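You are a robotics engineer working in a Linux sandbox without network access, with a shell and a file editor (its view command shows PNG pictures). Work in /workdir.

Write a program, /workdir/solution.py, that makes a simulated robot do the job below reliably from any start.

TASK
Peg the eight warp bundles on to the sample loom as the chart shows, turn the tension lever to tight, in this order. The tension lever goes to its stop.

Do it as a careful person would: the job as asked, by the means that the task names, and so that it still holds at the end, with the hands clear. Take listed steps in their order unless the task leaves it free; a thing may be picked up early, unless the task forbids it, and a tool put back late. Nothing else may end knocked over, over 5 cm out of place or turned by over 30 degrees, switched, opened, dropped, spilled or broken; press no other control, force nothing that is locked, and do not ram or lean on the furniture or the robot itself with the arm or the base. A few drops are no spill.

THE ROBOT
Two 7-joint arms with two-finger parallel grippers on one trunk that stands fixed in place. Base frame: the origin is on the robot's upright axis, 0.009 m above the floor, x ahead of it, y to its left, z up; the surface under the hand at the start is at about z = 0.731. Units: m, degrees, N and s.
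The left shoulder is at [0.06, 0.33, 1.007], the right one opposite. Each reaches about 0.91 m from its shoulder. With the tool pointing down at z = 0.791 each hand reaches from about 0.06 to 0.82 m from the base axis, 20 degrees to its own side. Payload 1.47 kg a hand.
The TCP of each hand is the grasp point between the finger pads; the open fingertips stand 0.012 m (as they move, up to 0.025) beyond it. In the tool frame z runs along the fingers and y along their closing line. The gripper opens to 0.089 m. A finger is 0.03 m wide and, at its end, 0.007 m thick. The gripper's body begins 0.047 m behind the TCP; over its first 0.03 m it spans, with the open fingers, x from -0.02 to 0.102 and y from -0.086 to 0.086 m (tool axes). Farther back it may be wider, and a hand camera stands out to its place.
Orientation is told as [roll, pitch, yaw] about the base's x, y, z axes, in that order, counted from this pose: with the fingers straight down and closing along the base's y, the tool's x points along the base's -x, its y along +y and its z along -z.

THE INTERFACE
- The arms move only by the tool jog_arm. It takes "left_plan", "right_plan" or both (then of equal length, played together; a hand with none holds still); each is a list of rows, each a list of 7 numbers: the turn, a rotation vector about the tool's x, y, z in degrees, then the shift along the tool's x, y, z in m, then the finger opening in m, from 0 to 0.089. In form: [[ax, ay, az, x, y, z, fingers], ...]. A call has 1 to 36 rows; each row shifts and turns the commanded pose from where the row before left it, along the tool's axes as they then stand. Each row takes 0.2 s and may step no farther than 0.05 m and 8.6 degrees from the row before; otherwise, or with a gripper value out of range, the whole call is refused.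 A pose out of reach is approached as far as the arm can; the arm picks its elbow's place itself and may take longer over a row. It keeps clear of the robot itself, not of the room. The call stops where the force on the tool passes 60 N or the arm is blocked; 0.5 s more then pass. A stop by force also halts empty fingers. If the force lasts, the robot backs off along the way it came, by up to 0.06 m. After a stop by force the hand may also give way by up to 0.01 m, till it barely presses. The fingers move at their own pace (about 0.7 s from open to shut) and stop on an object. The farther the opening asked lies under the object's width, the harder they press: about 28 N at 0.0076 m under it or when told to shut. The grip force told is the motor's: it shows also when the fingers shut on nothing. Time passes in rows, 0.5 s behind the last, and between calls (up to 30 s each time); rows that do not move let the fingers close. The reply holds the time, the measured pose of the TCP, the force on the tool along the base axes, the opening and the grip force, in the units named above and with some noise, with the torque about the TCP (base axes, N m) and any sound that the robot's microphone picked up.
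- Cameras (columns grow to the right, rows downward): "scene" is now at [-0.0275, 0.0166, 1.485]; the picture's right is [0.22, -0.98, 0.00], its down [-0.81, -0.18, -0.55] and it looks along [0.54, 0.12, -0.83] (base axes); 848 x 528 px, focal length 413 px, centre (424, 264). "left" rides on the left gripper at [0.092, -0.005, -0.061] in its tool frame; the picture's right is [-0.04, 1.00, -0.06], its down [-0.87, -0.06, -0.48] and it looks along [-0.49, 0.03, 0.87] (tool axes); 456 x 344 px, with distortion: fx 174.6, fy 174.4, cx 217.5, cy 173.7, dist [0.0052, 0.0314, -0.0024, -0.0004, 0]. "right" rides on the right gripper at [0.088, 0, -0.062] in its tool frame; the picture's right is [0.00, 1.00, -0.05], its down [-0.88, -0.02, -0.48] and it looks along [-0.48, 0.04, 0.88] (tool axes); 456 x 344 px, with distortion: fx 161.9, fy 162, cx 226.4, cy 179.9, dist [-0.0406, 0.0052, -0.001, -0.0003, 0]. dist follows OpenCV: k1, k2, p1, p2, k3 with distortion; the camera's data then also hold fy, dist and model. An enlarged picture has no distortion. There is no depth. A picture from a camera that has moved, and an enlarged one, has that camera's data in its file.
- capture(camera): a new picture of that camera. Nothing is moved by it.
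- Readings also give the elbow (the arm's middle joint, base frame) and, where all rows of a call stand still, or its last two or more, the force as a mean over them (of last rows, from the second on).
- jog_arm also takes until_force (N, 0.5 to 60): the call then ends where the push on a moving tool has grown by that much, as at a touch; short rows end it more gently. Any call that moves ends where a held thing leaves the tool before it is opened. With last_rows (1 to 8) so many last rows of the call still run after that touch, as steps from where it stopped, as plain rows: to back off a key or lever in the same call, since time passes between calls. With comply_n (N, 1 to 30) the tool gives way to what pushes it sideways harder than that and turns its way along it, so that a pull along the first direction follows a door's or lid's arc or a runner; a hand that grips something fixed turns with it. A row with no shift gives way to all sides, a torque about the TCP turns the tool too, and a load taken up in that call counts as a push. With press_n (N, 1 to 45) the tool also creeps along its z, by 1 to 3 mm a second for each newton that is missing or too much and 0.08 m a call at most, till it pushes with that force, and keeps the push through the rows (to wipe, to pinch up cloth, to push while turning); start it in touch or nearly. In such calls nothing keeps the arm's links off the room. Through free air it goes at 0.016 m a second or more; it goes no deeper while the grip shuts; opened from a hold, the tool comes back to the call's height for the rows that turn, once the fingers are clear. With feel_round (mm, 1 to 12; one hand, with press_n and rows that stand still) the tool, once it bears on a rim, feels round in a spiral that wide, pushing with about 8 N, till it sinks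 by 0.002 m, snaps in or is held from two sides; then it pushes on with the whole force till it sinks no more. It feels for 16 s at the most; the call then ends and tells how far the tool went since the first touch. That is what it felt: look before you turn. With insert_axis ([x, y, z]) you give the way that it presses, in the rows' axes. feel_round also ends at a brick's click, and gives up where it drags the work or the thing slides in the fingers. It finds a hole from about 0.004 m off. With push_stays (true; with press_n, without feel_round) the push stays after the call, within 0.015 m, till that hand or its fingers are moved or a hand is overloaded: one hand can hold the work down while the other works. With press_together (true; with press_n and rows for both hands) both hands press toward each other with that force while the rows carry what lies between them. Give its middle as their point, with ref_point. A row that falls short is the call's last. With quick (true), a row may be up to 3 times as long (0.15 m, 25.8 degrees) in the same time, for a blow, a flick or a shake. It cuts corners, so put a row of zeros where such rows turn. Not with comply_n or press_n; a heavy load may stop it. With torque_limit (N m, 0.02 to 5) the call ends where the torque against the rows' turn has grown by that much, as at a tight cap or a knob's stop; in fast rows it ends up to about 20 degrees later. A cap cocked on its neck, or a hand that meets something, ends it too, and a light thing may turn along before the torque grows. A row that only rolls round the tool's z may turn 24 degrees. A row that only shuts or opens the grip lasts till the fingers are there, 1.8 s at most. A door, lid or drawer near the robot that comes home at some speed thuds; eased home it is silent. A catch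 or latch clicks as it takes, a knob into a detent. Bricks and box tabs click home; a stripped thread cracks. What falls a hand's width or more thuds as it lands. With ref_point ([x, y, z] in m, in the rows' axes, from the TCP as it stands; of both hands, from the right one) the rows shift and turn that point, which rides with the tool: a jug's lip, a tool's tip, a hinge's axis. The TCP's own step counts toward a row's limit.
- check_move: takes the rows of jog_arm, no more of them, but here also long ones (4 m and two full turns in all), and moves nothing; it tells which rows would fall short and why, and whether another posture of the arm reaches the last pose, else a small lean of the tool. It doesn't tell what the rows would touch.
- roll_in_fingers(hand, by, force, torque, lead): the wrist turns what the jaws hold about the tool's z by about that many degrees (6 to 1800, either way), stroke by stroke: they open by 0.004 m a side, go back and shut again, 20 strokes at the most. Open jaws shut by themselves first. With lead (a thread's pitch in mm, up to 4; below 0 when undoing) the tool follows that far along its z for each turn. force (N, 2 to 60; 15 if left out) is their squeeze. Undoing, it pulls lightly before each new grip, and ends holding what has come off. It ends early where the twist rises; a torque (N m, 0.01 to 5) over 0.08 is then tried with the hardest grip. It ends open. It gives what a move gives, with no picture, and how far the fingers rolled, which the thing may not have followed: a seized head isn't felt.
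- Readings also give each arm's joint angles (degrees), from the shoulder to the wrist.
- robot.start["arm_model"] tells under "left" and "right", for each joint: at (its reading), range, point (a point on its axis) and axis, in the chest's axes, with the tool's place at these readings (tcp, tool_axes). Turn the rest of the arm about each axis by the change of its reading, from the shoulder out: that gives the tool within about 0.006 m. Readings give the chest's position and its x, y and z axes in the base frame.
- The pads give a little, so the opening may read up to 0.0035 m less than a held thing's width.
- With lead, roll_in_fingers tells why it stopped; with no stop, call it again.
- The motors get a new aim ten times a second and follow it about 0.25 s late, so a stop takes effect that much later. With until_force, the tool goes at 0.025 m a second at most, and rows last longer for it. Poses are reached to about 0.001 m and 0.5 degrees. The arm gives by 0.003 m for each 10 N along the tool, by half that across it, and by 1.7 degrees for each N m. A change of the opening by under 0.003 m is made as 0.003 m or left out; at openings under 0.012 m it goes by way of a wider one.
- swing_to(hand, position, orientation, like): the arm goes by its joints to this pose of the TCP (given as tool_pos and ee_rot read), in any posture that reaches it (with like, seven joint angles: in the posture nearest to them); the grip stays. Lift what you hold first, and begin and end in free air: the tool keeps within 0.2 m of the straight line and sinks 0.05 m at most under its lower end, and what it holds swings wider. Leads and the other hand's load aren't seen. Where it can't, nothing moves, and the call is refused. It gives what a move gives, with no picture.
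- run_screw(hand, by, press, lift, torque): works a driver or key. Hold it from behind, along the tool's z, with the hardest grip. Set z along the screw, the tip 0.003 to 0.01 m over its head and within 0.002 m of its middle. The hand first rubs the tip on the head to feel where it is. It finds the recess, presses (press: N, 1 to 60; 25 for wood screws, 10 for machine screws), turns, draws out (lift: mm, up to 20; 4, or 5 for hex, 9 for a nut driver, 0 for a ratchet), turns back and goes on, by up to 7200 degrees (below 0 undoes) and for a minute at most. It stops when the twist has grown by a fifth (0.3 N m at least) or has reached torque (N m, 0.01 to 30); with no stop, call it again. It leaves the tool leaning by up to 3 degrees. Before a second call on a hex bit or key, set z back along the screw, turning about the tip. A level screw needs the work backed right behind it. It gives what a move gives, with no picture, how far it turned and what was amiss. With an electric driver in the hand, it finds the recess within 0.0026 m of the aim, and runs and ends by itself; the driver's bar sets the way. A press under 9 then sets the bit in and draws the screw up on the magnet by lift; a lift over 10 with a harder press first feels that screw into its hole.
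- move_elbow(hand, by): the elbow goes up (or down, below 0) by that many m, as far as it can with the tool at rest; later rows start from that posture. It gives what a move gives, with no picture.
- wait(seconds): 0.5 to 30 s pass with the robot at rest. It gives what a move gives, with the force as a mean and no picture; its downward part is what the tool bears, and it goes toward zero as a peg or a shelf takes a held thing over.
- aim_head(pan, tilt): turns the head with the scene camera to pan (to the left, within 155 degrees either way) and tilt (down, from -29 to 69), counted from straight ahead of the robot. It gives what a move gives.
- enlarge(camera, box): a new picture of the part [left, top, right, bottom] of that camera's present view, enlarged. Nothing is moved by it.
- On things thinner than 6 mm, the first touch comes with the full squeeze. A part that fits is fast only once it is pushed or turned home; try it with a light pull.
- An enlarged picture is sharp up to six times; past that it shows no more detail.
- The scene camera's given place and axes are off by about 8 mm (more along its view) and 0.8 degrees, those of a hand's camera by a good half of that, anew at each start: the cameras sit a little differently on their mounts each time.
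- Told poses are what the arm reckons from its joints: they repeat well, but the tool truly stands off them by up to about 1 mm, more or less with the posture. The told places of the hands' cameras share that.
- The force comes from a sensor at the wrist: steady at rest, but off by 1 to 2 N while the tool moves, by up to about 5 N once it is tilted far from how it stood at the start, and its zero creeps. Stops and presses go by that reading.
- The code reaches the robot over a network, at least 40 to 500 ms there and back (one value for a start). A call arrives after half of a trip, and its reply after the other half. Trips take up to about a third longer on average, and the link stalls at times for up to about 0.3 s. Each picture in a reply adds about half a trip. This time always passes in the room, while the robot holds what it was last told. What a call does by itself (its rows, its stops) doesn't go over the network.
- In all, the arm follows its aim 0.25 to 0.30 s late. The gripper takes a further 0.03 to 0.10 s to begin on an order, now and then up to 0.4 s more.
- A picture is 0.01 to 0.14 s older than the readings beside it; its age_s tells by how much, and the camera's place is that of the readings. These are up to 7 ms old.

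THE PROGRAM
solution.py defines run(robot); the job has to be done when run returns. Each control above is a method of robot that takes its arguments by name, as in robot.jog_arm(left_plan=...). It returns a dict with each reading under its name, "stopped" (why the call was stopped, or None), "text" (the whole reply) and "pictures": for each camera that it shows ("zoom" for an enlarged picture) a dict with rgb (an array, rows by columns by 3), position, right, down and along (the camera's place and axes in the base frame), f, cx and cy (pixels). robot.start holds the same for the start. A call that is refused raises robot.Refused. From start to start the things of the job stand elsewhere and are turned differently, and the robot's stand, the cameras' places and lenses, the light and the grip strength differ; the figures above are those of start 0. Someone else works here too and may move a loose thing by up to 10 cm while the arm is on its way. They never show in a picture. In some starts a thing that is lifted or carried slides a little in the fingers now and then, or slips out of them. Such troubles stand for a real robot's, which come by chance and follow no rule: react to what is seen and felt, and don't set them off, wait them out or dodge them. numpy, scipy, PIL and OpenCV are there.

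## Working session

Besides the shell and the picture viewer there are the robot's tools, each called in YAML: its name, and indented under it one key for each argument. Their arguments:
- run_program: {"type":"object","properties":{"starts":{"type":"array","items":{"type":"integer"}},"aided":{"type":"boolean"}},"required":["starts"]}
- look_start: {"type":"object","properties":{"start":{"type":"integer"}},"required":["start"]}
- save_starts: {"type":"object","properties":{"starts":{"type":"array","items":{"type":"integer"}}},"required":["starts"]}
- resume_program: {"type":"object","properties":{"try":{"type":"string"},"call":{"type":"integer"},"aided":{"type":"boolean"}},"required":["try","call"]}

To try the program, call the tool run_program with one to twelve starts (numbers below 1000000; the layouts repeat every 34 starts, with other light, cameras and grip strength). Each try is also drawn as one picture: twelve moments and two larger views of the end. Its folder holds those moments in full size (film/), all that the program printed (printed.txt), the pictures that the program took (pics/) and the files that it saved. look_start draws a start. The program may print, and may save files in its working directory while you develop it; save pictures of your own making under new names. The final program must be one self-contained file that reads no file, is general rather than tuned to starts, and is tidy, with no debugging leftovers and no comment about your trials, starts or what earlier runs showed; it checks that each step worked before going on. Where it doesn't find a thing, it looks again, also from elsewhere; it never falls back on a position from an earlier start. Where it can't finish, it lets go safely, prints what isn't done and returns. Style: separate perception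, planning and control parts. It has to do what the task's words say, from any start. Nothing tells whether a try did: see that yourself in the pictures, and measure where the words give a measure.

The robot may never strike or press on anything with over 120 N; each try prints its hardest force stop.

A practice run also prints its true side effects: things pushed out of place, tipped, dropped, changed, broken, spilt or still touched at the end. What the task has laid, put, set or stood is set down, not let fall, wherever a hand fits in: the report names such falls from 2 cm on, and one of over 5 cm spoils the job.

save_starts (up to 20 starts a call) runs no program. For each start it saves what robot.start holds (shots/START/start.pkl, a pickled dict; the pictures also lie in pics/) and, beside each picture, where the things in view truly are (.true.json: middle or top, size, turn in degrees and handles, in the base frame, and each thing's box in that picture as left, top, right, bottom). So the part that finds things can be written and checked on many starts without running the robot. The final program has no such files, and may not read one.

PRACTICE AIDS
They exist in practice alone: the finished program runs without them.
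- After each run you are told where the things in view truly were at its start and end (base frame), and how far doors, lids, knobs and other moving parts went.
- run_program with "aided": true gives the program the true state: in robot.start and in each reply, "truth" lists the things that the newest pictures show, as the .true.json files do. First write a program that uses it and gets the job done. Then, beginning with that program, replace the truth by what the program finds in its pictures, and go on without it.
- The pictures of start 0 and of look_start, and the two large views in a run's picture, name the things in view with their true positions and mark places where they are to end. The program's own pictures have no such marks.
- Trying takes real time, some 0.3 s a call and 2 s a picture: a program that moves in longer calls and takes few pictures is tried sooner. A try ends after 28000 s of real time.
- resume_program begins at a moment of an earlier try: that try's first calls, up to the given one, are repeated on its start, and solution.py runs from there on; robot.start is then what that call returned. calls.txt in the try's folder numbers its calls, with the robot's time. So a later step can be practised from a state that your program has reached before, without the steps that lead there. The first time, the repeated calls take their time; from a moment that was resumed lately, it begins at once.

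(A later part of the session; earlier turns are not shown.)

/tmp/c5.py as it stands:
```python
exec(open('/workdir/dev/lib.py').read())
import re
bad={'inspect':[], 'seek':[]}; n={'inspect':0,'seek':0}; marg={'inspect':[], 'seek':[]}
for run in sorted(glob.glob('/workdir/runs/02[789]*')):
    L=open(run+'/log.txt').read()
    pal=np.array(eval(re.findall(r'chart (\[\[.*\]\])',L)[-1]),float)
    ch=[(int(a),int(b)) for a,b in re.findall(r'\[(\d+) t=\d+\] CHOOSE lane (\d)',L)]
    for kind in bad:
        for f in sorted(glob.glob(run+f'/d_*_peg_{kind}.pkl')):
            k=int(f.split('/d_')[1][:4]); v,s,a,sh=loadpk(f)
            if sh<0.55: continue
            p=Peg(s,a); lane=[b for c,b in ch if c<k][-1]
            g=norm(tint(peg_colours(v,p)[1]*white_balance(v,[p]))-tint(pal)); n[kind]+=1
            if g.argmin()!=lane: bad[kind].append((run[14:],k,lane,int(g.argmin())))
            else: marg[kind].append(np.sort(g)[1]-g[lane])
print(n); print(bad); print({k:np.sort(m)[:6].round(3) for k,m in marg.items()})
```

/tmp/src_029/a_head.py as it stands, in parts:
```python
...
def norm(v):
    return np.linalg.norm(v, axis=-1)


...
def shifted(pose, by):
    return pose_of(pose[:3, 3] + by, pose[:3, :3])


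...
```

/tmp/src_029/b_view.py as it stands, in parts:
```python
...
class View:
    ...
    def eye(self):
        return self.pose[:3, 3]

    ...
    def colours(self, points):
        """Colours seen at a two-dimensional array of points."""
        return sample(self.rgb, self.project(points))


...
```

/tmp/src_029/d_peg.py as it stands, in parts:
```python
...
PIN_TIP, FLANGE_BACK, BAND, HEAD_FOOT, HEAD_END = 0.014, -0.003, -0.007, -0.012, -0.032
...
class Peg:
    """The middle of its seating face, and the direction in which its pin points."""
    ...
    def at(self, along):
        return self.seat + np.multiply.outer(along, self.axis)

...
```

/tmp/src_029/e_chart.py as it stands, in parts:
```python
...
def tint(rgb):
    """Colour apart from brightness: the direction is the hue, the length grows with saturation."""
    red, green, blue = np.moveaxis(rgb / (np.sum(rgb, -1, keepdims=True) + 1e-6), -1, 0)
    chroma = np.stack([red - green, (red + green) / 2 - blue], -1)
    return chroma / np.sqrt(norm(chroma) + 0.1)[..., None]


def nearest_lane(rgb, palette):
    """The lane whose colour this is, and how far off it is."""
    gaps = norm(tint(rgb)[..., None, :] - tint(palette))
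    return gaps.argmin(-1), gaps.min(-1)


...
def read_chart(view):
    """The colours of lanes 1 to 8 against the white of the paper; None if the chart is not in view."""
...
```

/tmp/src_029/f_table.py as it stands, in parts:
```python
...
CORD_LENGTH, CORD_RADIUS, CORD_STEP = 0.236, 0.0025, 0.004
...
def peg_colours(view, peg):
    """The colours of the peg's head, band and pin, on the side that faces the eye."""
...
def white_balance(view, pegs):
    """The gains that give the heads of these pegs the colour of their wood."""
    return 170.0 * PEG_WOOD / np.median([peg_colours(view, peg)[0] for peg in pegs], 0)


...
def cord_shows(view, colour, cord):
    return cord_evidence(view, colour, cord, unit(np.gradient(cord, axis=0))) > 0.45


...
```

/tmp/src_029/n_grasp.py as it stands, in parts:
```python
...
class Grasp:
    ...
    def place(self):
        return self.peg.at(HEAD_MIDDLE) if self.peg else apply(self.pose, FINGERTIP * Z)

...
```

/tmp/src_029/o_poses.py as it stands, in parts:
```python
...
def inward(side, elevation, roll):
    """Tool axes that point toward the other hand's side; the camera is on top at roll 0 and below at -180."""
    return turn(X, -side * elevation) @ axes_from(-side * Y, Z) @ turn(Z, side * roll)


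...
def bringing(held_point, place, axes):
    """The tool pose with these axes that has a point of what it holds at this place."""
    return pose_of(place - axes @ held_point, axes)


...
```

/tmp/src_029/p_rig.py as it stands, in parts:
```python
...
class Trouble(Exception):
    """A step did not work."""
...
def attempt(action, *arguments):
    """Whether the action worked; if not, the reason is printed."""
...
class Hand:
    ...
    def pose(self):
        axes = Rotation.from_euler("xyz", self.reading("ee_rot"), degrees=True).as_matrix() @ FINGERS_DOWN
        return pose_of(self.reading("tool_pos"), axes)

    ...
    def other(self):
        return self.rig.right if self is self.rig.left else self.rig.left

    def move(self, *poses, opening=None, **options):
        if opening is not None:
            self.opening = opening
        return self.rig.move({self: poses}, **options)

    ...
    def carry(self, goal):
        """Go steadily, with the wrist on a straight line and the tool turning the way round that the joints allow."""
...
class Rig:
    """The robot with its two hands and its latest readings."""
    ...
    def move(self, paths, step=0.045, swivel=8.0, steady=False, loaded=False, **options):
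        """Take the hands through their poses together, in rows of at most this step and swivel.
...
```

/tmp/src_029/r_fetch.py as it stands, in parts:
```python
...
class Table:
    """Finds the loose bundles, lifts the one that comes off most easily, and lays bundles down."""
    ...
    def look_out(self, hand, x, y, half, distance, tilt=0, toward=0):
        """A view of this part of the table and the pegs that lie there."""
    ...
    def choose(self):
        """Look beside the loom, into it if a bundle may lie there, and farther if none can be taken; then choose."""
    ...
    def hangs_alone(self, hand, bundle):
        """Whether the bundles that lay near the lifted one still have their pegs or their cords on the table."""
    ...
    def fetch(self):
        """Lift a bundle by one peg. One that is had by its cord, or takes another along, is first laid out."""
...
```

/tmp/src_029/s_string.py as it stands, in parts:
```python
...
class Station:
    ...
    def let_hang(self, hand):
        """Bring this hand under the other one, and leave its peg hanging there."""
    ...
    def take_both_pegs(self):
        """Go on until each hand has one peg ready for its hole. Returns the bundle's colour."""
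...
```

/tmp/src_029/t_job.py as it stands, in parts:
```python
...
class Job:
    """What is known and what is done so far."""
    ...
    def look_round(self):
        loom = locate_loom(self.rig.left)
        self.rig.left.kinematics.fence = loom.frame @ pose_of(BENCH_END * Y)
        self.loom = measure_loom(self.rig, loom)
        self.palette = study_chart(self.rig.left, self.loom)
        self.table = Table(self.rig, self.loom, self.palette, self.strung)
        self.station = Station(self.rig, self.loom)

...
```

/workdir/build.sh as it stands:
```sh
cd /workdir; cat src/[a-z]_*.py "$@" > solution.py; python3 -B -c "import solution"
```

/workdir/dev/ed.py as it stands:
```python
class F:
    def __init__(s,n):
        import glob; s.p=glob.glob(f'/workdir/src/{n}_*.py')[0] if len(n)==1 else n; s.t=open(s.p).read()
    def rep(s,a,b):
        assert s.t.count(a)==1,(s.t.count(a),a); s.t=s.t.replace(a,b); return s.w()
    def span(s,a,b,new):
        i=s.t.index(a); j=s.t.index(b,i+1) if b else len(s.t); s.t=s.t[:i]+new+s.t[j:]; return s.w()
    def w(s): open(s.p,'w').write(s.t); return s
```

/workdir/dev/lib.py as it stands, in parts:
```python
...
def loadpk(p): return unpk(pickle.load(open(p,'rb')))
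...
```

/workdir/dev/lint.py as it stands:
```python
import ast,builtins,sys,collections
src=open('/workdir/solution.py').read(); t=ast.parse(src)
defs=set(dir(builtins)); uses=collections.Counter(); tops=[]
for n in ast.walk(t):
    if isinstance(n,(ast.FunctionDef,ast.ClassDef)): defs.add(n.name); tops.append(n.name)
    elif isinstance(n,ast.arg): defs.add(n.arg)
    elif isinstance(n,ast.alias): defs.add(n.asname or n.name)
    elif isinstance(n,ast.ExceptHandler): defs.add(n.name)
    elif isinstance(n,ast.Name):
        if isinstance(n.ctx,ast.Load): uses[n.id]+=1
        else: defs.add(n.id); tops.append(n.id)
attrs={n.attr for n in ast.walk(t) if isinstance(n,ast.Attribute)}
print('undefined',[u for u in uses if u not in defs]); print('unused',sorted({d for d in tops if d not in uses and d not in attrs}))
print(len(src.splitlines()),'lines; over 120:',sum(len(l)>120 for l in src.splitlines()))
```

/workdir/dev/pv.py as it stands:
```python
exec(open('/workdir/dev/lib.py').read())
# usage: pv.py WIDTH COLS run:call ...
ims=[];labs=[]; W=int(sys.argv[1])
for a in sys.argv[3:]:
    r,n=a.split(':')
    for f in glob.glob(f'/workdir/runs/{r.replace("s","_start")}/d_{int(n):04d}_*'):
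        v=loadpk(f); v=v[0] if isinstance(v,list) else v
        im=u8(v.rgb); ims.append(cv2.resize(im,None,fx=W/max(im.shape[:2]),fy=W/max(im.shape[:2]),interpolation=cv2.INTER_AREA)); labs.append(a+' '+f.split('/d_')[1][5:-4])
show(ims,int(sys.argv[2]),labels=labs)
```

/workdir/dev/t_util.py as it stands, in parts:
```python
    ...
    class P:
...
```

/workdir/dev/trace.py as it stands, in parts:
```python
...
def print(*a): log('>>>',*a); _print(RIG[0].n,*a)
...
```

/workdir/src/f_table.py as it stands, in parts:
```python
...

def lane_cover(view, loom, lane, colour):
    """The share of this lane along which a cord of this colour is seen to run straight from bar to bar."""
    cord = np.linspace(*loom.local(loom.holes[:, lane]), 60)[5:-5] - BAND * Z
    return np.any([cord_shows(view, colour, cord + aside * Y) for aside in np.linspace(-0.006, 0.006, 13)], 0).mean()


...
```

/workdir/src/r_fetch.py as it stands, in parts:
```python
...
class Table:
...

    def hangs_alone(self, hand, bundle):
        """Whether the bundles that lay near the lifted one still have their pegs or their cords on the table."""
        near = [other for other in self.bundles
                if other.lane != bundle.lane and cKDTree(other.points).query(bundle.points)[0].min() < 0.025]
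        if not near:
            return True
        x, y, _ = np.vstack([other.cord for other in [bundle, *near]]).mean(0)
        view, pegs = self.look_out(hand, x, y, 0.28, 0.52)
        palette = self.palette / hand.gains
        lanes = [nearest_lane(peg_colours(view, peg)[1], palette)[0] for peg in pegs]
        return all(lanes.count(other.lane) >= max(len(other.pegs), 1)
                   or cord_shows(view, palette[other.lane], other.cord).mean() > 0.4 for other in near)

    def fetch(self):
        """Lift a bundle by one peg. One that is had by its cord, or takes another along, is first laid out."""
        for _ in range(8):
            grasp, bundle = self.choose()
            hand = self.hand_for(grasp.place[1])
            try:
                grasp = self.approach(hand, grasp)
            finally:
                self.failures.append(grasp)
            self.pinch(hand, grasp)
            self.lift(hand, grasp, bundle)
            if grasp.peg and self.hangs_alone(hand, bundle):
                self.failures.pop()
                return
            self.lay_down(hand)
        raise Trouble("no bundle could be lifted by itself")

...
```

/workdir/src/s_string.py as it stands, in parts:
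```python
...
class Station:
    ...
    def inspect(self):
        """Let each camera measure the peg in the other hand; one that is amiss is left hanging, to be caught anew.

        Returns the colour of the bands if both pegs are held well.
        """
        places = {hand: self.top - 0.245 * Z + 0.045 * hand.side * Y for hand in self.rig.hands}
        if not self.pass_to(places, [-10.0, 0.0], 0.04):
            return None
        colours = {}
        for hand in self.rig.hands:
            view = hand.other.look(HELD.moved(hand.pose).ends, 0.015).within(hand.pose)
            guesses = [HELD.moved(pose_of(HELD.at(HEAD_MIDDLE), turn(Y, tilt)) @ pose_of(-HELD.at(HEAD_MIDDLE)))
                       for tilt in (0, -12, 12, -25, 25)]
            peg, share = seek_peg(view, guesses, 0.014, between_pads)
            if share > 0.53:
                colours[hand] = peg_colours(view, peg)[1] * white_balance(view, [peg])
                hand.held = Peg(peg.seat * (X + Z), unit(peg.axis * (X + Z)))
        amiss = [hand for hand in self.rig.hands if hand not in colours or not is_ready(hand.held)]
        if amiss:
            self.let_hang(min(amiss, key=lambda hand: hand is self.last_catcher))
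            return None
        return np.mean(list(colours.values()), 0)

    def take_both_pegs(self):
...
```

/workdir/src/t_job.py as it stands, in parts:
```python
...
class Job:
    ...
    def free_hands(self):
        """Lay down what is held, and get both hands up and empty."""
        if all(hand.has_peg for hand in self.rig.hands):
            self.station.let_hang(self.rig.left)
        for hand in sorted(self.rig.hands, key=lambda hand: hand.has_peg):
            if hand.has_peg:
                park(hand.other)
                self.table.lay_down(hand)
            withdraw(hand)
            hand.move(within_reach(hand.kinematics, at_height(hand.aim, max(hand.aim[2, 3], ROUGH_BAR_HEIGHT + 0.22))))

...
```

```bash
cd /workdir; sed -i "s|^    pal=np.array.*|    pal=read_chart(loadpk(sorted(glob.glob(run+'/d_*_chart.pkl'))[-1]))|" /tmp/c5.py; timeout 550 python3 /tmp/c5.py | cut -c1-900; grep "left the tool" runs/02[4-9]*/log.txt | sed 's/jog_arm stopped in//; s/: the held.*one//' | cut -c1-150; grep -E "^\[869 " runs/029_start57/log.txt | cut -c180-; rm -f /tmp/m.png; python3 dev/pv.py 480 3 029s57:852 029s57:872 029s57:894 029s77:565 029s77:1087 029s69:439
```

```text
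{'inspect': 599, 'seek': 1831}
{'inspect': [('029_start68', 925, 6, 1)], 'seek': [('027_start45', 688, 0, 1), ('027_start45', 689, 0, 1), ('029_start68', 903, 6, 1), ('029_start68', 904, 6, 1), ('029_start68', 905, 6, 1)]}
{'inspect': array([0.016, 0.029, 0.049, 0.064, 0.067, 0.069]), 'seek': array([0.003, 0.005, 0.006, 0.021, 0.024, 0.029])}
runs/025_start13/log.txt:[778 t=1316]   ! pull_lever  row 1 (right hand) [] [(0.0889, array([-0.4,  0.3, -1.1])), (0.0, array([-1.9, -1.1, -1.6]))]
runs/025_start13/log.txt:[794 t=1346]   ! pull_lever  row 1 (right hand) [] [(0.0889, array([-0.5,  0.3, -0.9])), (0.0, array([-0.7, -0.2, -0.5]))]
runs/025_start13/log.txt:[810 t=1376]   ! pull_lever  row 1 (right hand) [] [(0.0889, array([-0.4,  0.5, -1.3])), (0.0, array([-2.2,  0.3, -0.5]))]
runs/025_start13/log.txt:[826 t=1406]   ! pull_lever  row 1 (right hand) [] [(0.0889, array([-0.4,  0.7, -1. ])), (0.0, array([-1.3,  0.1, -0.4]))]
runs/025_start13/log.txt:[842 t=1437]   ! pull_lever  row 1 (right hand) [] [(0.0889, array([-0.8,  0.8, -1.3])), (0.0, array([-0.6, -0.1,  0. ]))]
runs/025_start13/log.txt:[858 t=1466]   ! pull_lever  row 1 (right hand) [] [(0.0889, array([-0.6,  0.7, -1.4])), (0.0, array([-0.8,  0. , -0.2]))]
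runs/025_start13/log.txt:[874 t=1497]   ! pull_lever  row 1 (right hand) [] [(0.0889, array([-0.4,  1. , -1.4])), (0.0, array([-1.7, -0.7, -0.9]))]
runs/025_start13/log.txt:[890 t=1527]   ! pull_lever  row 1 (right hand) [] [(0.0889, array([-0.7,  0.7, -1.1])), (0.0, array([-1.3, -0.8, -0.5]))]
runs/028_start56/log.txt:[290 t=558]   ! close_in  row 1 (right hand) [] [(0.0887, array([ 0.1, -0.2,  0.3])), (0.0467, array([0.2, 0.2, 2.4]))]
runs/029_start57/log.txt:[910 t=1448]   ! lift  row 1 (left hand) [] [(0.0152, array([-0.1,  0.1,  0.1])), (0.0888, array([-0.3,  1. , -0.4]))]
runs/029_start69/log.txt:[437 t=742]   ! relax  row 1 (left hand) [] [(0.0195, array([ 0. , -0.5,  0.7])), (0.0889, array([0. , 0.2, 0.4]))]
runs/029_start69/log.txt:[473 t=809]   ! close_in  row 1 (left hand) [] [(0.0468, array([-0.5,  0.1,  0.7])), (0.0889, array([-0.3,  0. ,  0.1]))]
runs/029_start77/log.txt:[579 t=958]   ! close_in  row 1 (left hand) [] [(0.0161, array([-0.6, -1.5,  0.5])), (0.0887, array([ 0.2, -0.9,  0.1]))]
runs/029_start77/log.txt:[582 t=963]   ! lift  row 11 (left hand) [] [(0.0, array([-0.6, -1.4, -0.2])), (0.0887, array([ 0.6, -0.3, -0.1]))]
runs/029_start78/log.txt:[176 t=325]   ! close_in  row 1 (right hand) [] [(0.0887, array([-0.1,  0.4,  0. ])), (0.0192, array([-0.1,  0. ,  0.3]))]
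the tool got [] [(0.0155, array([-0.1,  0. , -0.1])), (0.0888, array([-0.1,  0.8, -0.3]))]
```

View /tmp/m.png

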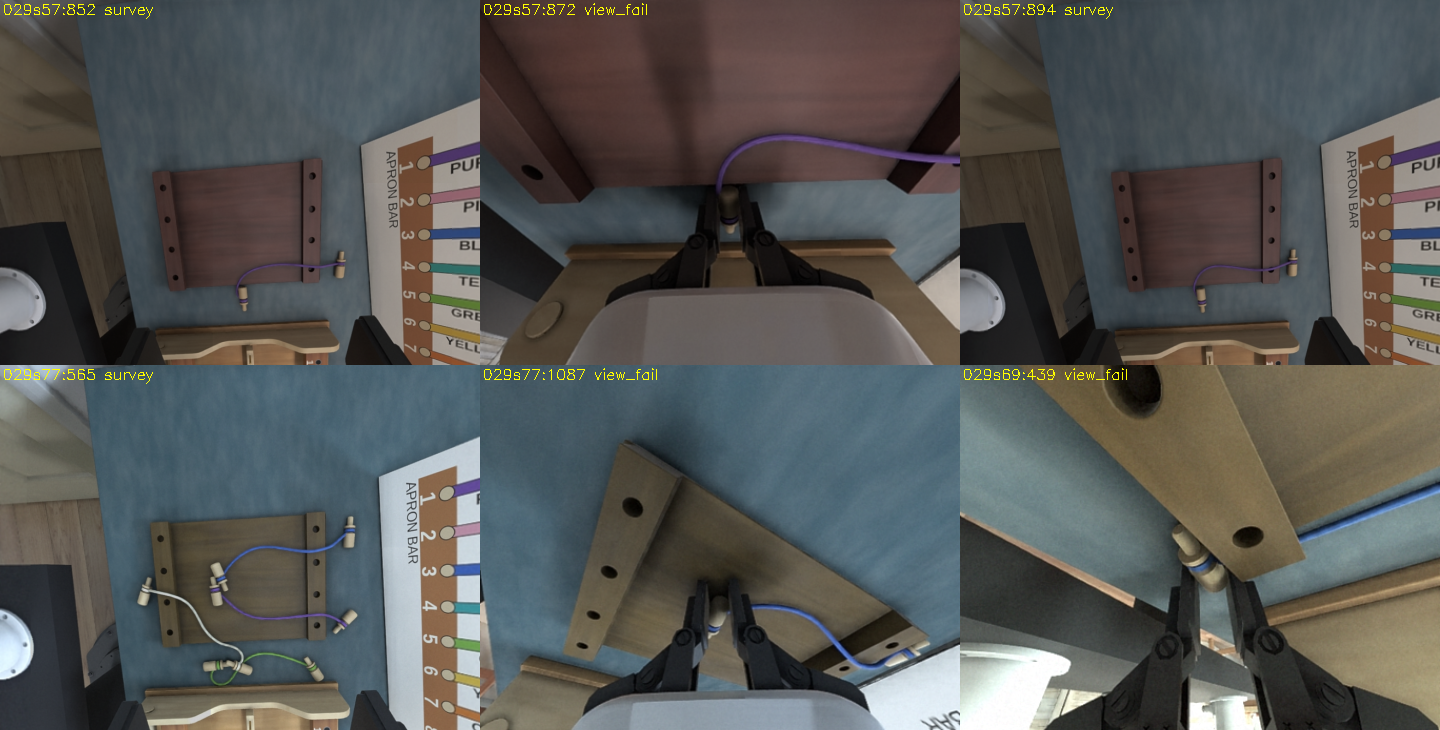

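```bash
cd /workdir; cat > /tmp/c6.py <<'E'
exec(open('/workdir/dev/lib.py').read())
D=[];P=[]
for run in sorted(glob.glob('/workdir/runs/02[789]*')):
    pal=read_chart(loadpk(sorted(glob.glob(run+'/d_*_chart.pkl'))[-1])); last=None; seen={}
    for f in sorted(glob.glob(run+f'/d_*_peg_inspect.pkl')):
        k=int(f.split('/d_')[1][:4]); v,s,a,sh=loadpk(f)
        if sh<0.55: continue
        p=Peg(s,a); c=peg_colours(v,p)[1]*white_balance(v,[p]); t=tint(c); seen[int(nearest_lane(c,pal)[0])]=t
        if last and last[0]==k-1: D.append(norm(t-last[1]))
        last=k,t
    T=np.array(list(seen.values())); d=norm(T[:,None]-T)+np.eye(len(T)); P.append(d.min())
print(np.sort(D)[-8:].round(3),np.sort(P)[:5].round(3))
E
python3 /tmp/c6.py
```

```text
[0.088 0.089 0.089 0.091 0.11  0.113 0.12  0.354] [0.14  0.165 0.17  0.17  0.172]
```

```bash
cd /workdir; cat > /tmp/e.py <<'E'
exec(open('dev/ed.py').read())
r=F('r')
r.span('    def hangs_alone','    def fetch','''    def hangs_alone(self, hand, bundle):
        """Whether the bundles that lay near the lifted one are still on the table."""
        near = [other for other in self.bundles
                if other.lane != bundle.lane and cKDTree(other.points).query(bundle.points)[0].min() < 0.025]
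        if not near:
            return True
        x, y, _ = np.vstack([other.cord for other in [bundle, *near]]).mean(0)
        view, pegs = self.look_out(hand, x, y, 0.28, 0.52)
        return all(still_lies(view, pegs, self.palette / hand.gains, other) for other in near)

''')
F('f').rep('def lane_cover(','''def still_lies(view, pegs, palette, bundle):
    """Whether both of the bundle's pegs are among these lying ones, or most of its cord is where it was."""
    lanes = [nearest_lane(peg_colours(view, peg)[1], palette)[0] for peg in pegs]
    return lanes.count(bundle.lane) >= 2 or cord_shows(view, palette[bundle.lane], bundle.cord).mean() > 0.4


def lane_cover(''')
s=F('s')
s.rep('''        return np.mean(list(colours.values()), 0)
''','''        one, other = colours.values()
        if norm(tint(one) - tint(other)) > 0.16:
            self.draw_apart()
            raise Trouble("the hands hold pegs of two bundles")
        return (one + other) / 2

    def draw_apart(self):
        """Part the hands gently by more than two cords' length; but go back if what they hold hangs together."""
        origins = {hand: [hand.aim] for hand in self.rig.hands}
        apart = {hand: [shifted(hand.aim, 0.22 * hand.side * Y)] for hand in self.rig.hands}
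        if not self.rig.move(apart, step=0.003, until_force=3.0):
            self.rig.move(origins, step=0.02)
''')
t=F('t')
t.rep('''        if all(hand.has_peg for hand in self.rig.hands):
            self.station.let_hang(self.rig.left)
''','''        left, right = self.rig.hands
        if left.has_peg and right.has_peg and norm((left.pose - right.pose)[:3, 3]) < 1.5 * CORD_LENGTH:
            self.station.let_hang(left)
''')
E
python3 /tmp/e.py; sh build.sh; python3 dev/lint.py
cat > dev/t_two.py <<'E'
def run(robot):
    job=Job(Rig(robot)); job.look_round(); rig=job.rig
    job.table.fetch(); job.station.take_both_pegs(); job.station.draw_apart()
    print('joined',[(h.has_peg,h.pose[:3,3],h.force) for h in rig.hands])
    attempt(job.free_hands); print('freed',[h.has_peg for h in rig.hands])
    job.table.fetch(); print('first',[h.has_peg for h in rig.hands])
    old=Table.choices; Table.choices=lambda t:[c for c in old(t) if c[1].place[1]>0]
    job.table.fetch(); print('second',[h.has_peg for h in rig.hands])
    st=job.station
    for h in rig.hands: h.carry(bringing(h.held.at(BAND), st.top-0.245*Z+0.09*h.side*Y, inward(h.side,-10.0,0.0)))
    for h in rig.hands: h.move(shifted(h.aim,-0.02*h.side*Y))
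    st.draw_apart(); print('apart',[(h.has_peg,h.pose[:3,3],h.force) for h in rig.hands])
    attempt(job.free_hands); print('freed',[h.has_peg for h in rig.hands])
    Table.choices=old; job.table.choose()
E
sh build.sh dev/trace.py dev/t_two.py
```

```text
undefined []
unused ['_', '__init__']
2242 lines; over 120: 0
```

run_program:
  starts: [70,75]

```text
start 70: the program ran to its end; ended at 697 s after 285 calls; force stops 0; side effects: none; picture: runs/030_start70/film.png
truly, at the start (base frame, m): warp bundle middle [0.562, 0.382, 0.76]; warp peg middle [0.453, 0.383, 0.761], turned -80.0 degrees; warp peg middle [0.672, 0.378, 0.755], turned 98.0 degrees; warp bundle middle [0.611, -0.245, 0.76]; warp peg middle [0.506, -0.28, 0.761], turned -104.0 degrees; warp peg middle [0.718, -0.227, 0.755], turned 167.0 degrees; warp bundle middle [0.564, 0.533, 0.761]; warp peg middle [0.509, 0.485, 0.761], turned -98.0 degrees; warp peg middle [0.668, 0.546, 0.755], turned -79.0 degrees; warp bundle middle [0.605, -0.067, 0.749]; warp peg middle [0.498, -0.096, 0.755], turned -74.0 degrees; warp peg middle [0.718, -0.047, 0.755], turned 33.0 degrees; warp bundle middle [0.575, 0.634, 0.75]; warp peg middle [0.598, 0.667, 0.755], turned -158.0 degrees; warp peg middle [0.571, 0.567, 0.756], turned -7.0 degrees; warp bundle middle [0.553, -0.245, 0.758]
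truly, at the end (base frame, m): warp bundle middle [0.562, 0.382, 0.76]; warp peg middle [0.453, 0.383, 0.761], turned -80.0 degrees; warp peg middle [0.672, 0.378, 0.755], turned 98.0 degrees; warp bundle middle [0.611, -0.245, 0.76]; warp peg middle [0.506, -0.28, 0.761], turned -104.0 degrees; warp peg middle [0.718, -0.227, 0.755], turned 167.0 degrees; warp bundle middle [0.564, 0.533, 0.761]; warp peg middle [0.509, 0.485, 0.761], turned -98.0 degrees; warp peg middle [0.668, 0.546, 0.755], turned -79.0 degrees; warp bundle middle [0.604, -0.38, 0.75]; warp peg middle [0.724, -0.367, 0.755], turned 107.0 degrees; warp peg middle [0.485, -0.397, 0.755], turned 153.0 degrees; warp bundle middle [0.573, 0.634, 0.75]; warp peg middle [0.598, 0.667, 0.755], turned -158.0 degrees; warp peg middle [0.571, 0.567, 0.756], turned -6.0 degrees; warp bundle middle [0.552, -0.248, 0.758]
132 joined [(True, array([ 0.4997, -0.0304,  1.2808]), array([ 0.6, -0.4, -0.7])), (True, array([ 0.4977, -0.1825,  1.2805]), array([-0.7, -0.4,  0.9]))]
150 freed [False, False]
189 first [False, True]
241 second [True, True]
250 apart [(True, array([0.4986, 0.1948, 1.2903]), array([ 0.7, -0.2, -0.7])), (True, array([ 0.4985, -0.4063,  1.2897]), array([-0.6,  0.2,  0. ]))]
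270 freed [False, False]

start 75: the program ran to its end; ended at 601 s after 252 calls; force stops 0; side effects: none; picture: runs/030_start75/film.png
truly, at the start (base frame, m): warp bundle middle [0.417, 0.43, 0.753]; warp peg middle [0.344, 0.473, 0.758], turned -128.0 degrees; warp peg middle [0.47, 0.47, 0.758], turned 98.0 degrees; warp bundle middle [0.553, -0.297, 0.756]; warp peg middle [0.483, -0.358, 0.752], turned -77.0 degrees; warp peg middle [0.658, -0.295, 0.752], turned -177.0 degrees; warp bundle middle [0.402, 0.416, 0.754]; warp peg middle [0.392, 0.397, 0.758], turned 6.0 degrees; warp peg middle [0.425, 0.333, 0.752], turned -75.0 degrees; warp bundle middle [0.413, -0.106, 0.751]; warp peg middle [0.334, -0.102, 0.752], turned -87.0 degrees; warp peg middle [0.44, -0.059, 0.752], turned 177.0 degrees; warp bundle middle [0.431, 0.308, 0.747]; warp peg middle [0.318, 0.295, 0.752], turned 153.0 degrees; warp peg middle [0.505, 0.338, 0.752], turned 109.0 degrees; warp bundle middle [0.475, -0.353, 0.75]
truly, at the end (base frame, m): warp bundle middle [0.417, 0.463, 0.753]; warp peg middle [0.344, 0.473, 0.758], turned -129.0 degrees; warp peg middle [0.471, 0.473, 0.758], turned 94.0 degrees; warp bundle middle [0.553, -0.297, 0.756]; warp peg middle [0.483, -0.358, 0.752], turned -77.0 degrees; warp peg middle [0.658, -0.295, 0.752], turned -177.0 degrees; warp bundle middle [0.406, 0.594, 0.747]; warp peg middle [0.522, 0.597, 0.753], turned 89.0 degrees; warp peg middle [0.292, 0.596, 0.752], turned 33.0 degrees; warp bundle middle [0.413, -0.106, 0.751]; warp peg middle [0.333, -0.105, 0.752], turned -94.0 degrees; warp peg middle [0.44, -0.059, 0.752], turned 177.0 degrees; warp bundle middle [0.487, -0.375, 0.75];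 warp peg middle [0.369, -0.387, 0.752], turned -26.0 degrees; warp peg middle [0.606, -0.371, 0.758], turned 86.0 degrees; warp bundle middle [0.475, -0.353, 0.75]
94 joined [(True, array([ 0.4502, -0.0659,  1.2789]), array([-0.5, -0.2,  0.7])), (True, array([ 0.4495, -0.2159,  1.2783]), array([ 0.4, -0.7,  0.4]))]
112 freed [False, False]
151 first [False, True]
206 second [True, True]
215 apart [(True, array([0.4571, 0.1651, 1.2935]), array([-0.7, -0.4,  0.6])), (True, array([ 0.4497, -0.4413,  1.2876]), array([ 0.3, -0.4, -0.4]))]
237 freed [False, False]
```

```bash
cd /workdir; sh build.sh dev/trace.py; cp -r src /tmp/src_031
```

```text
(no output)
```

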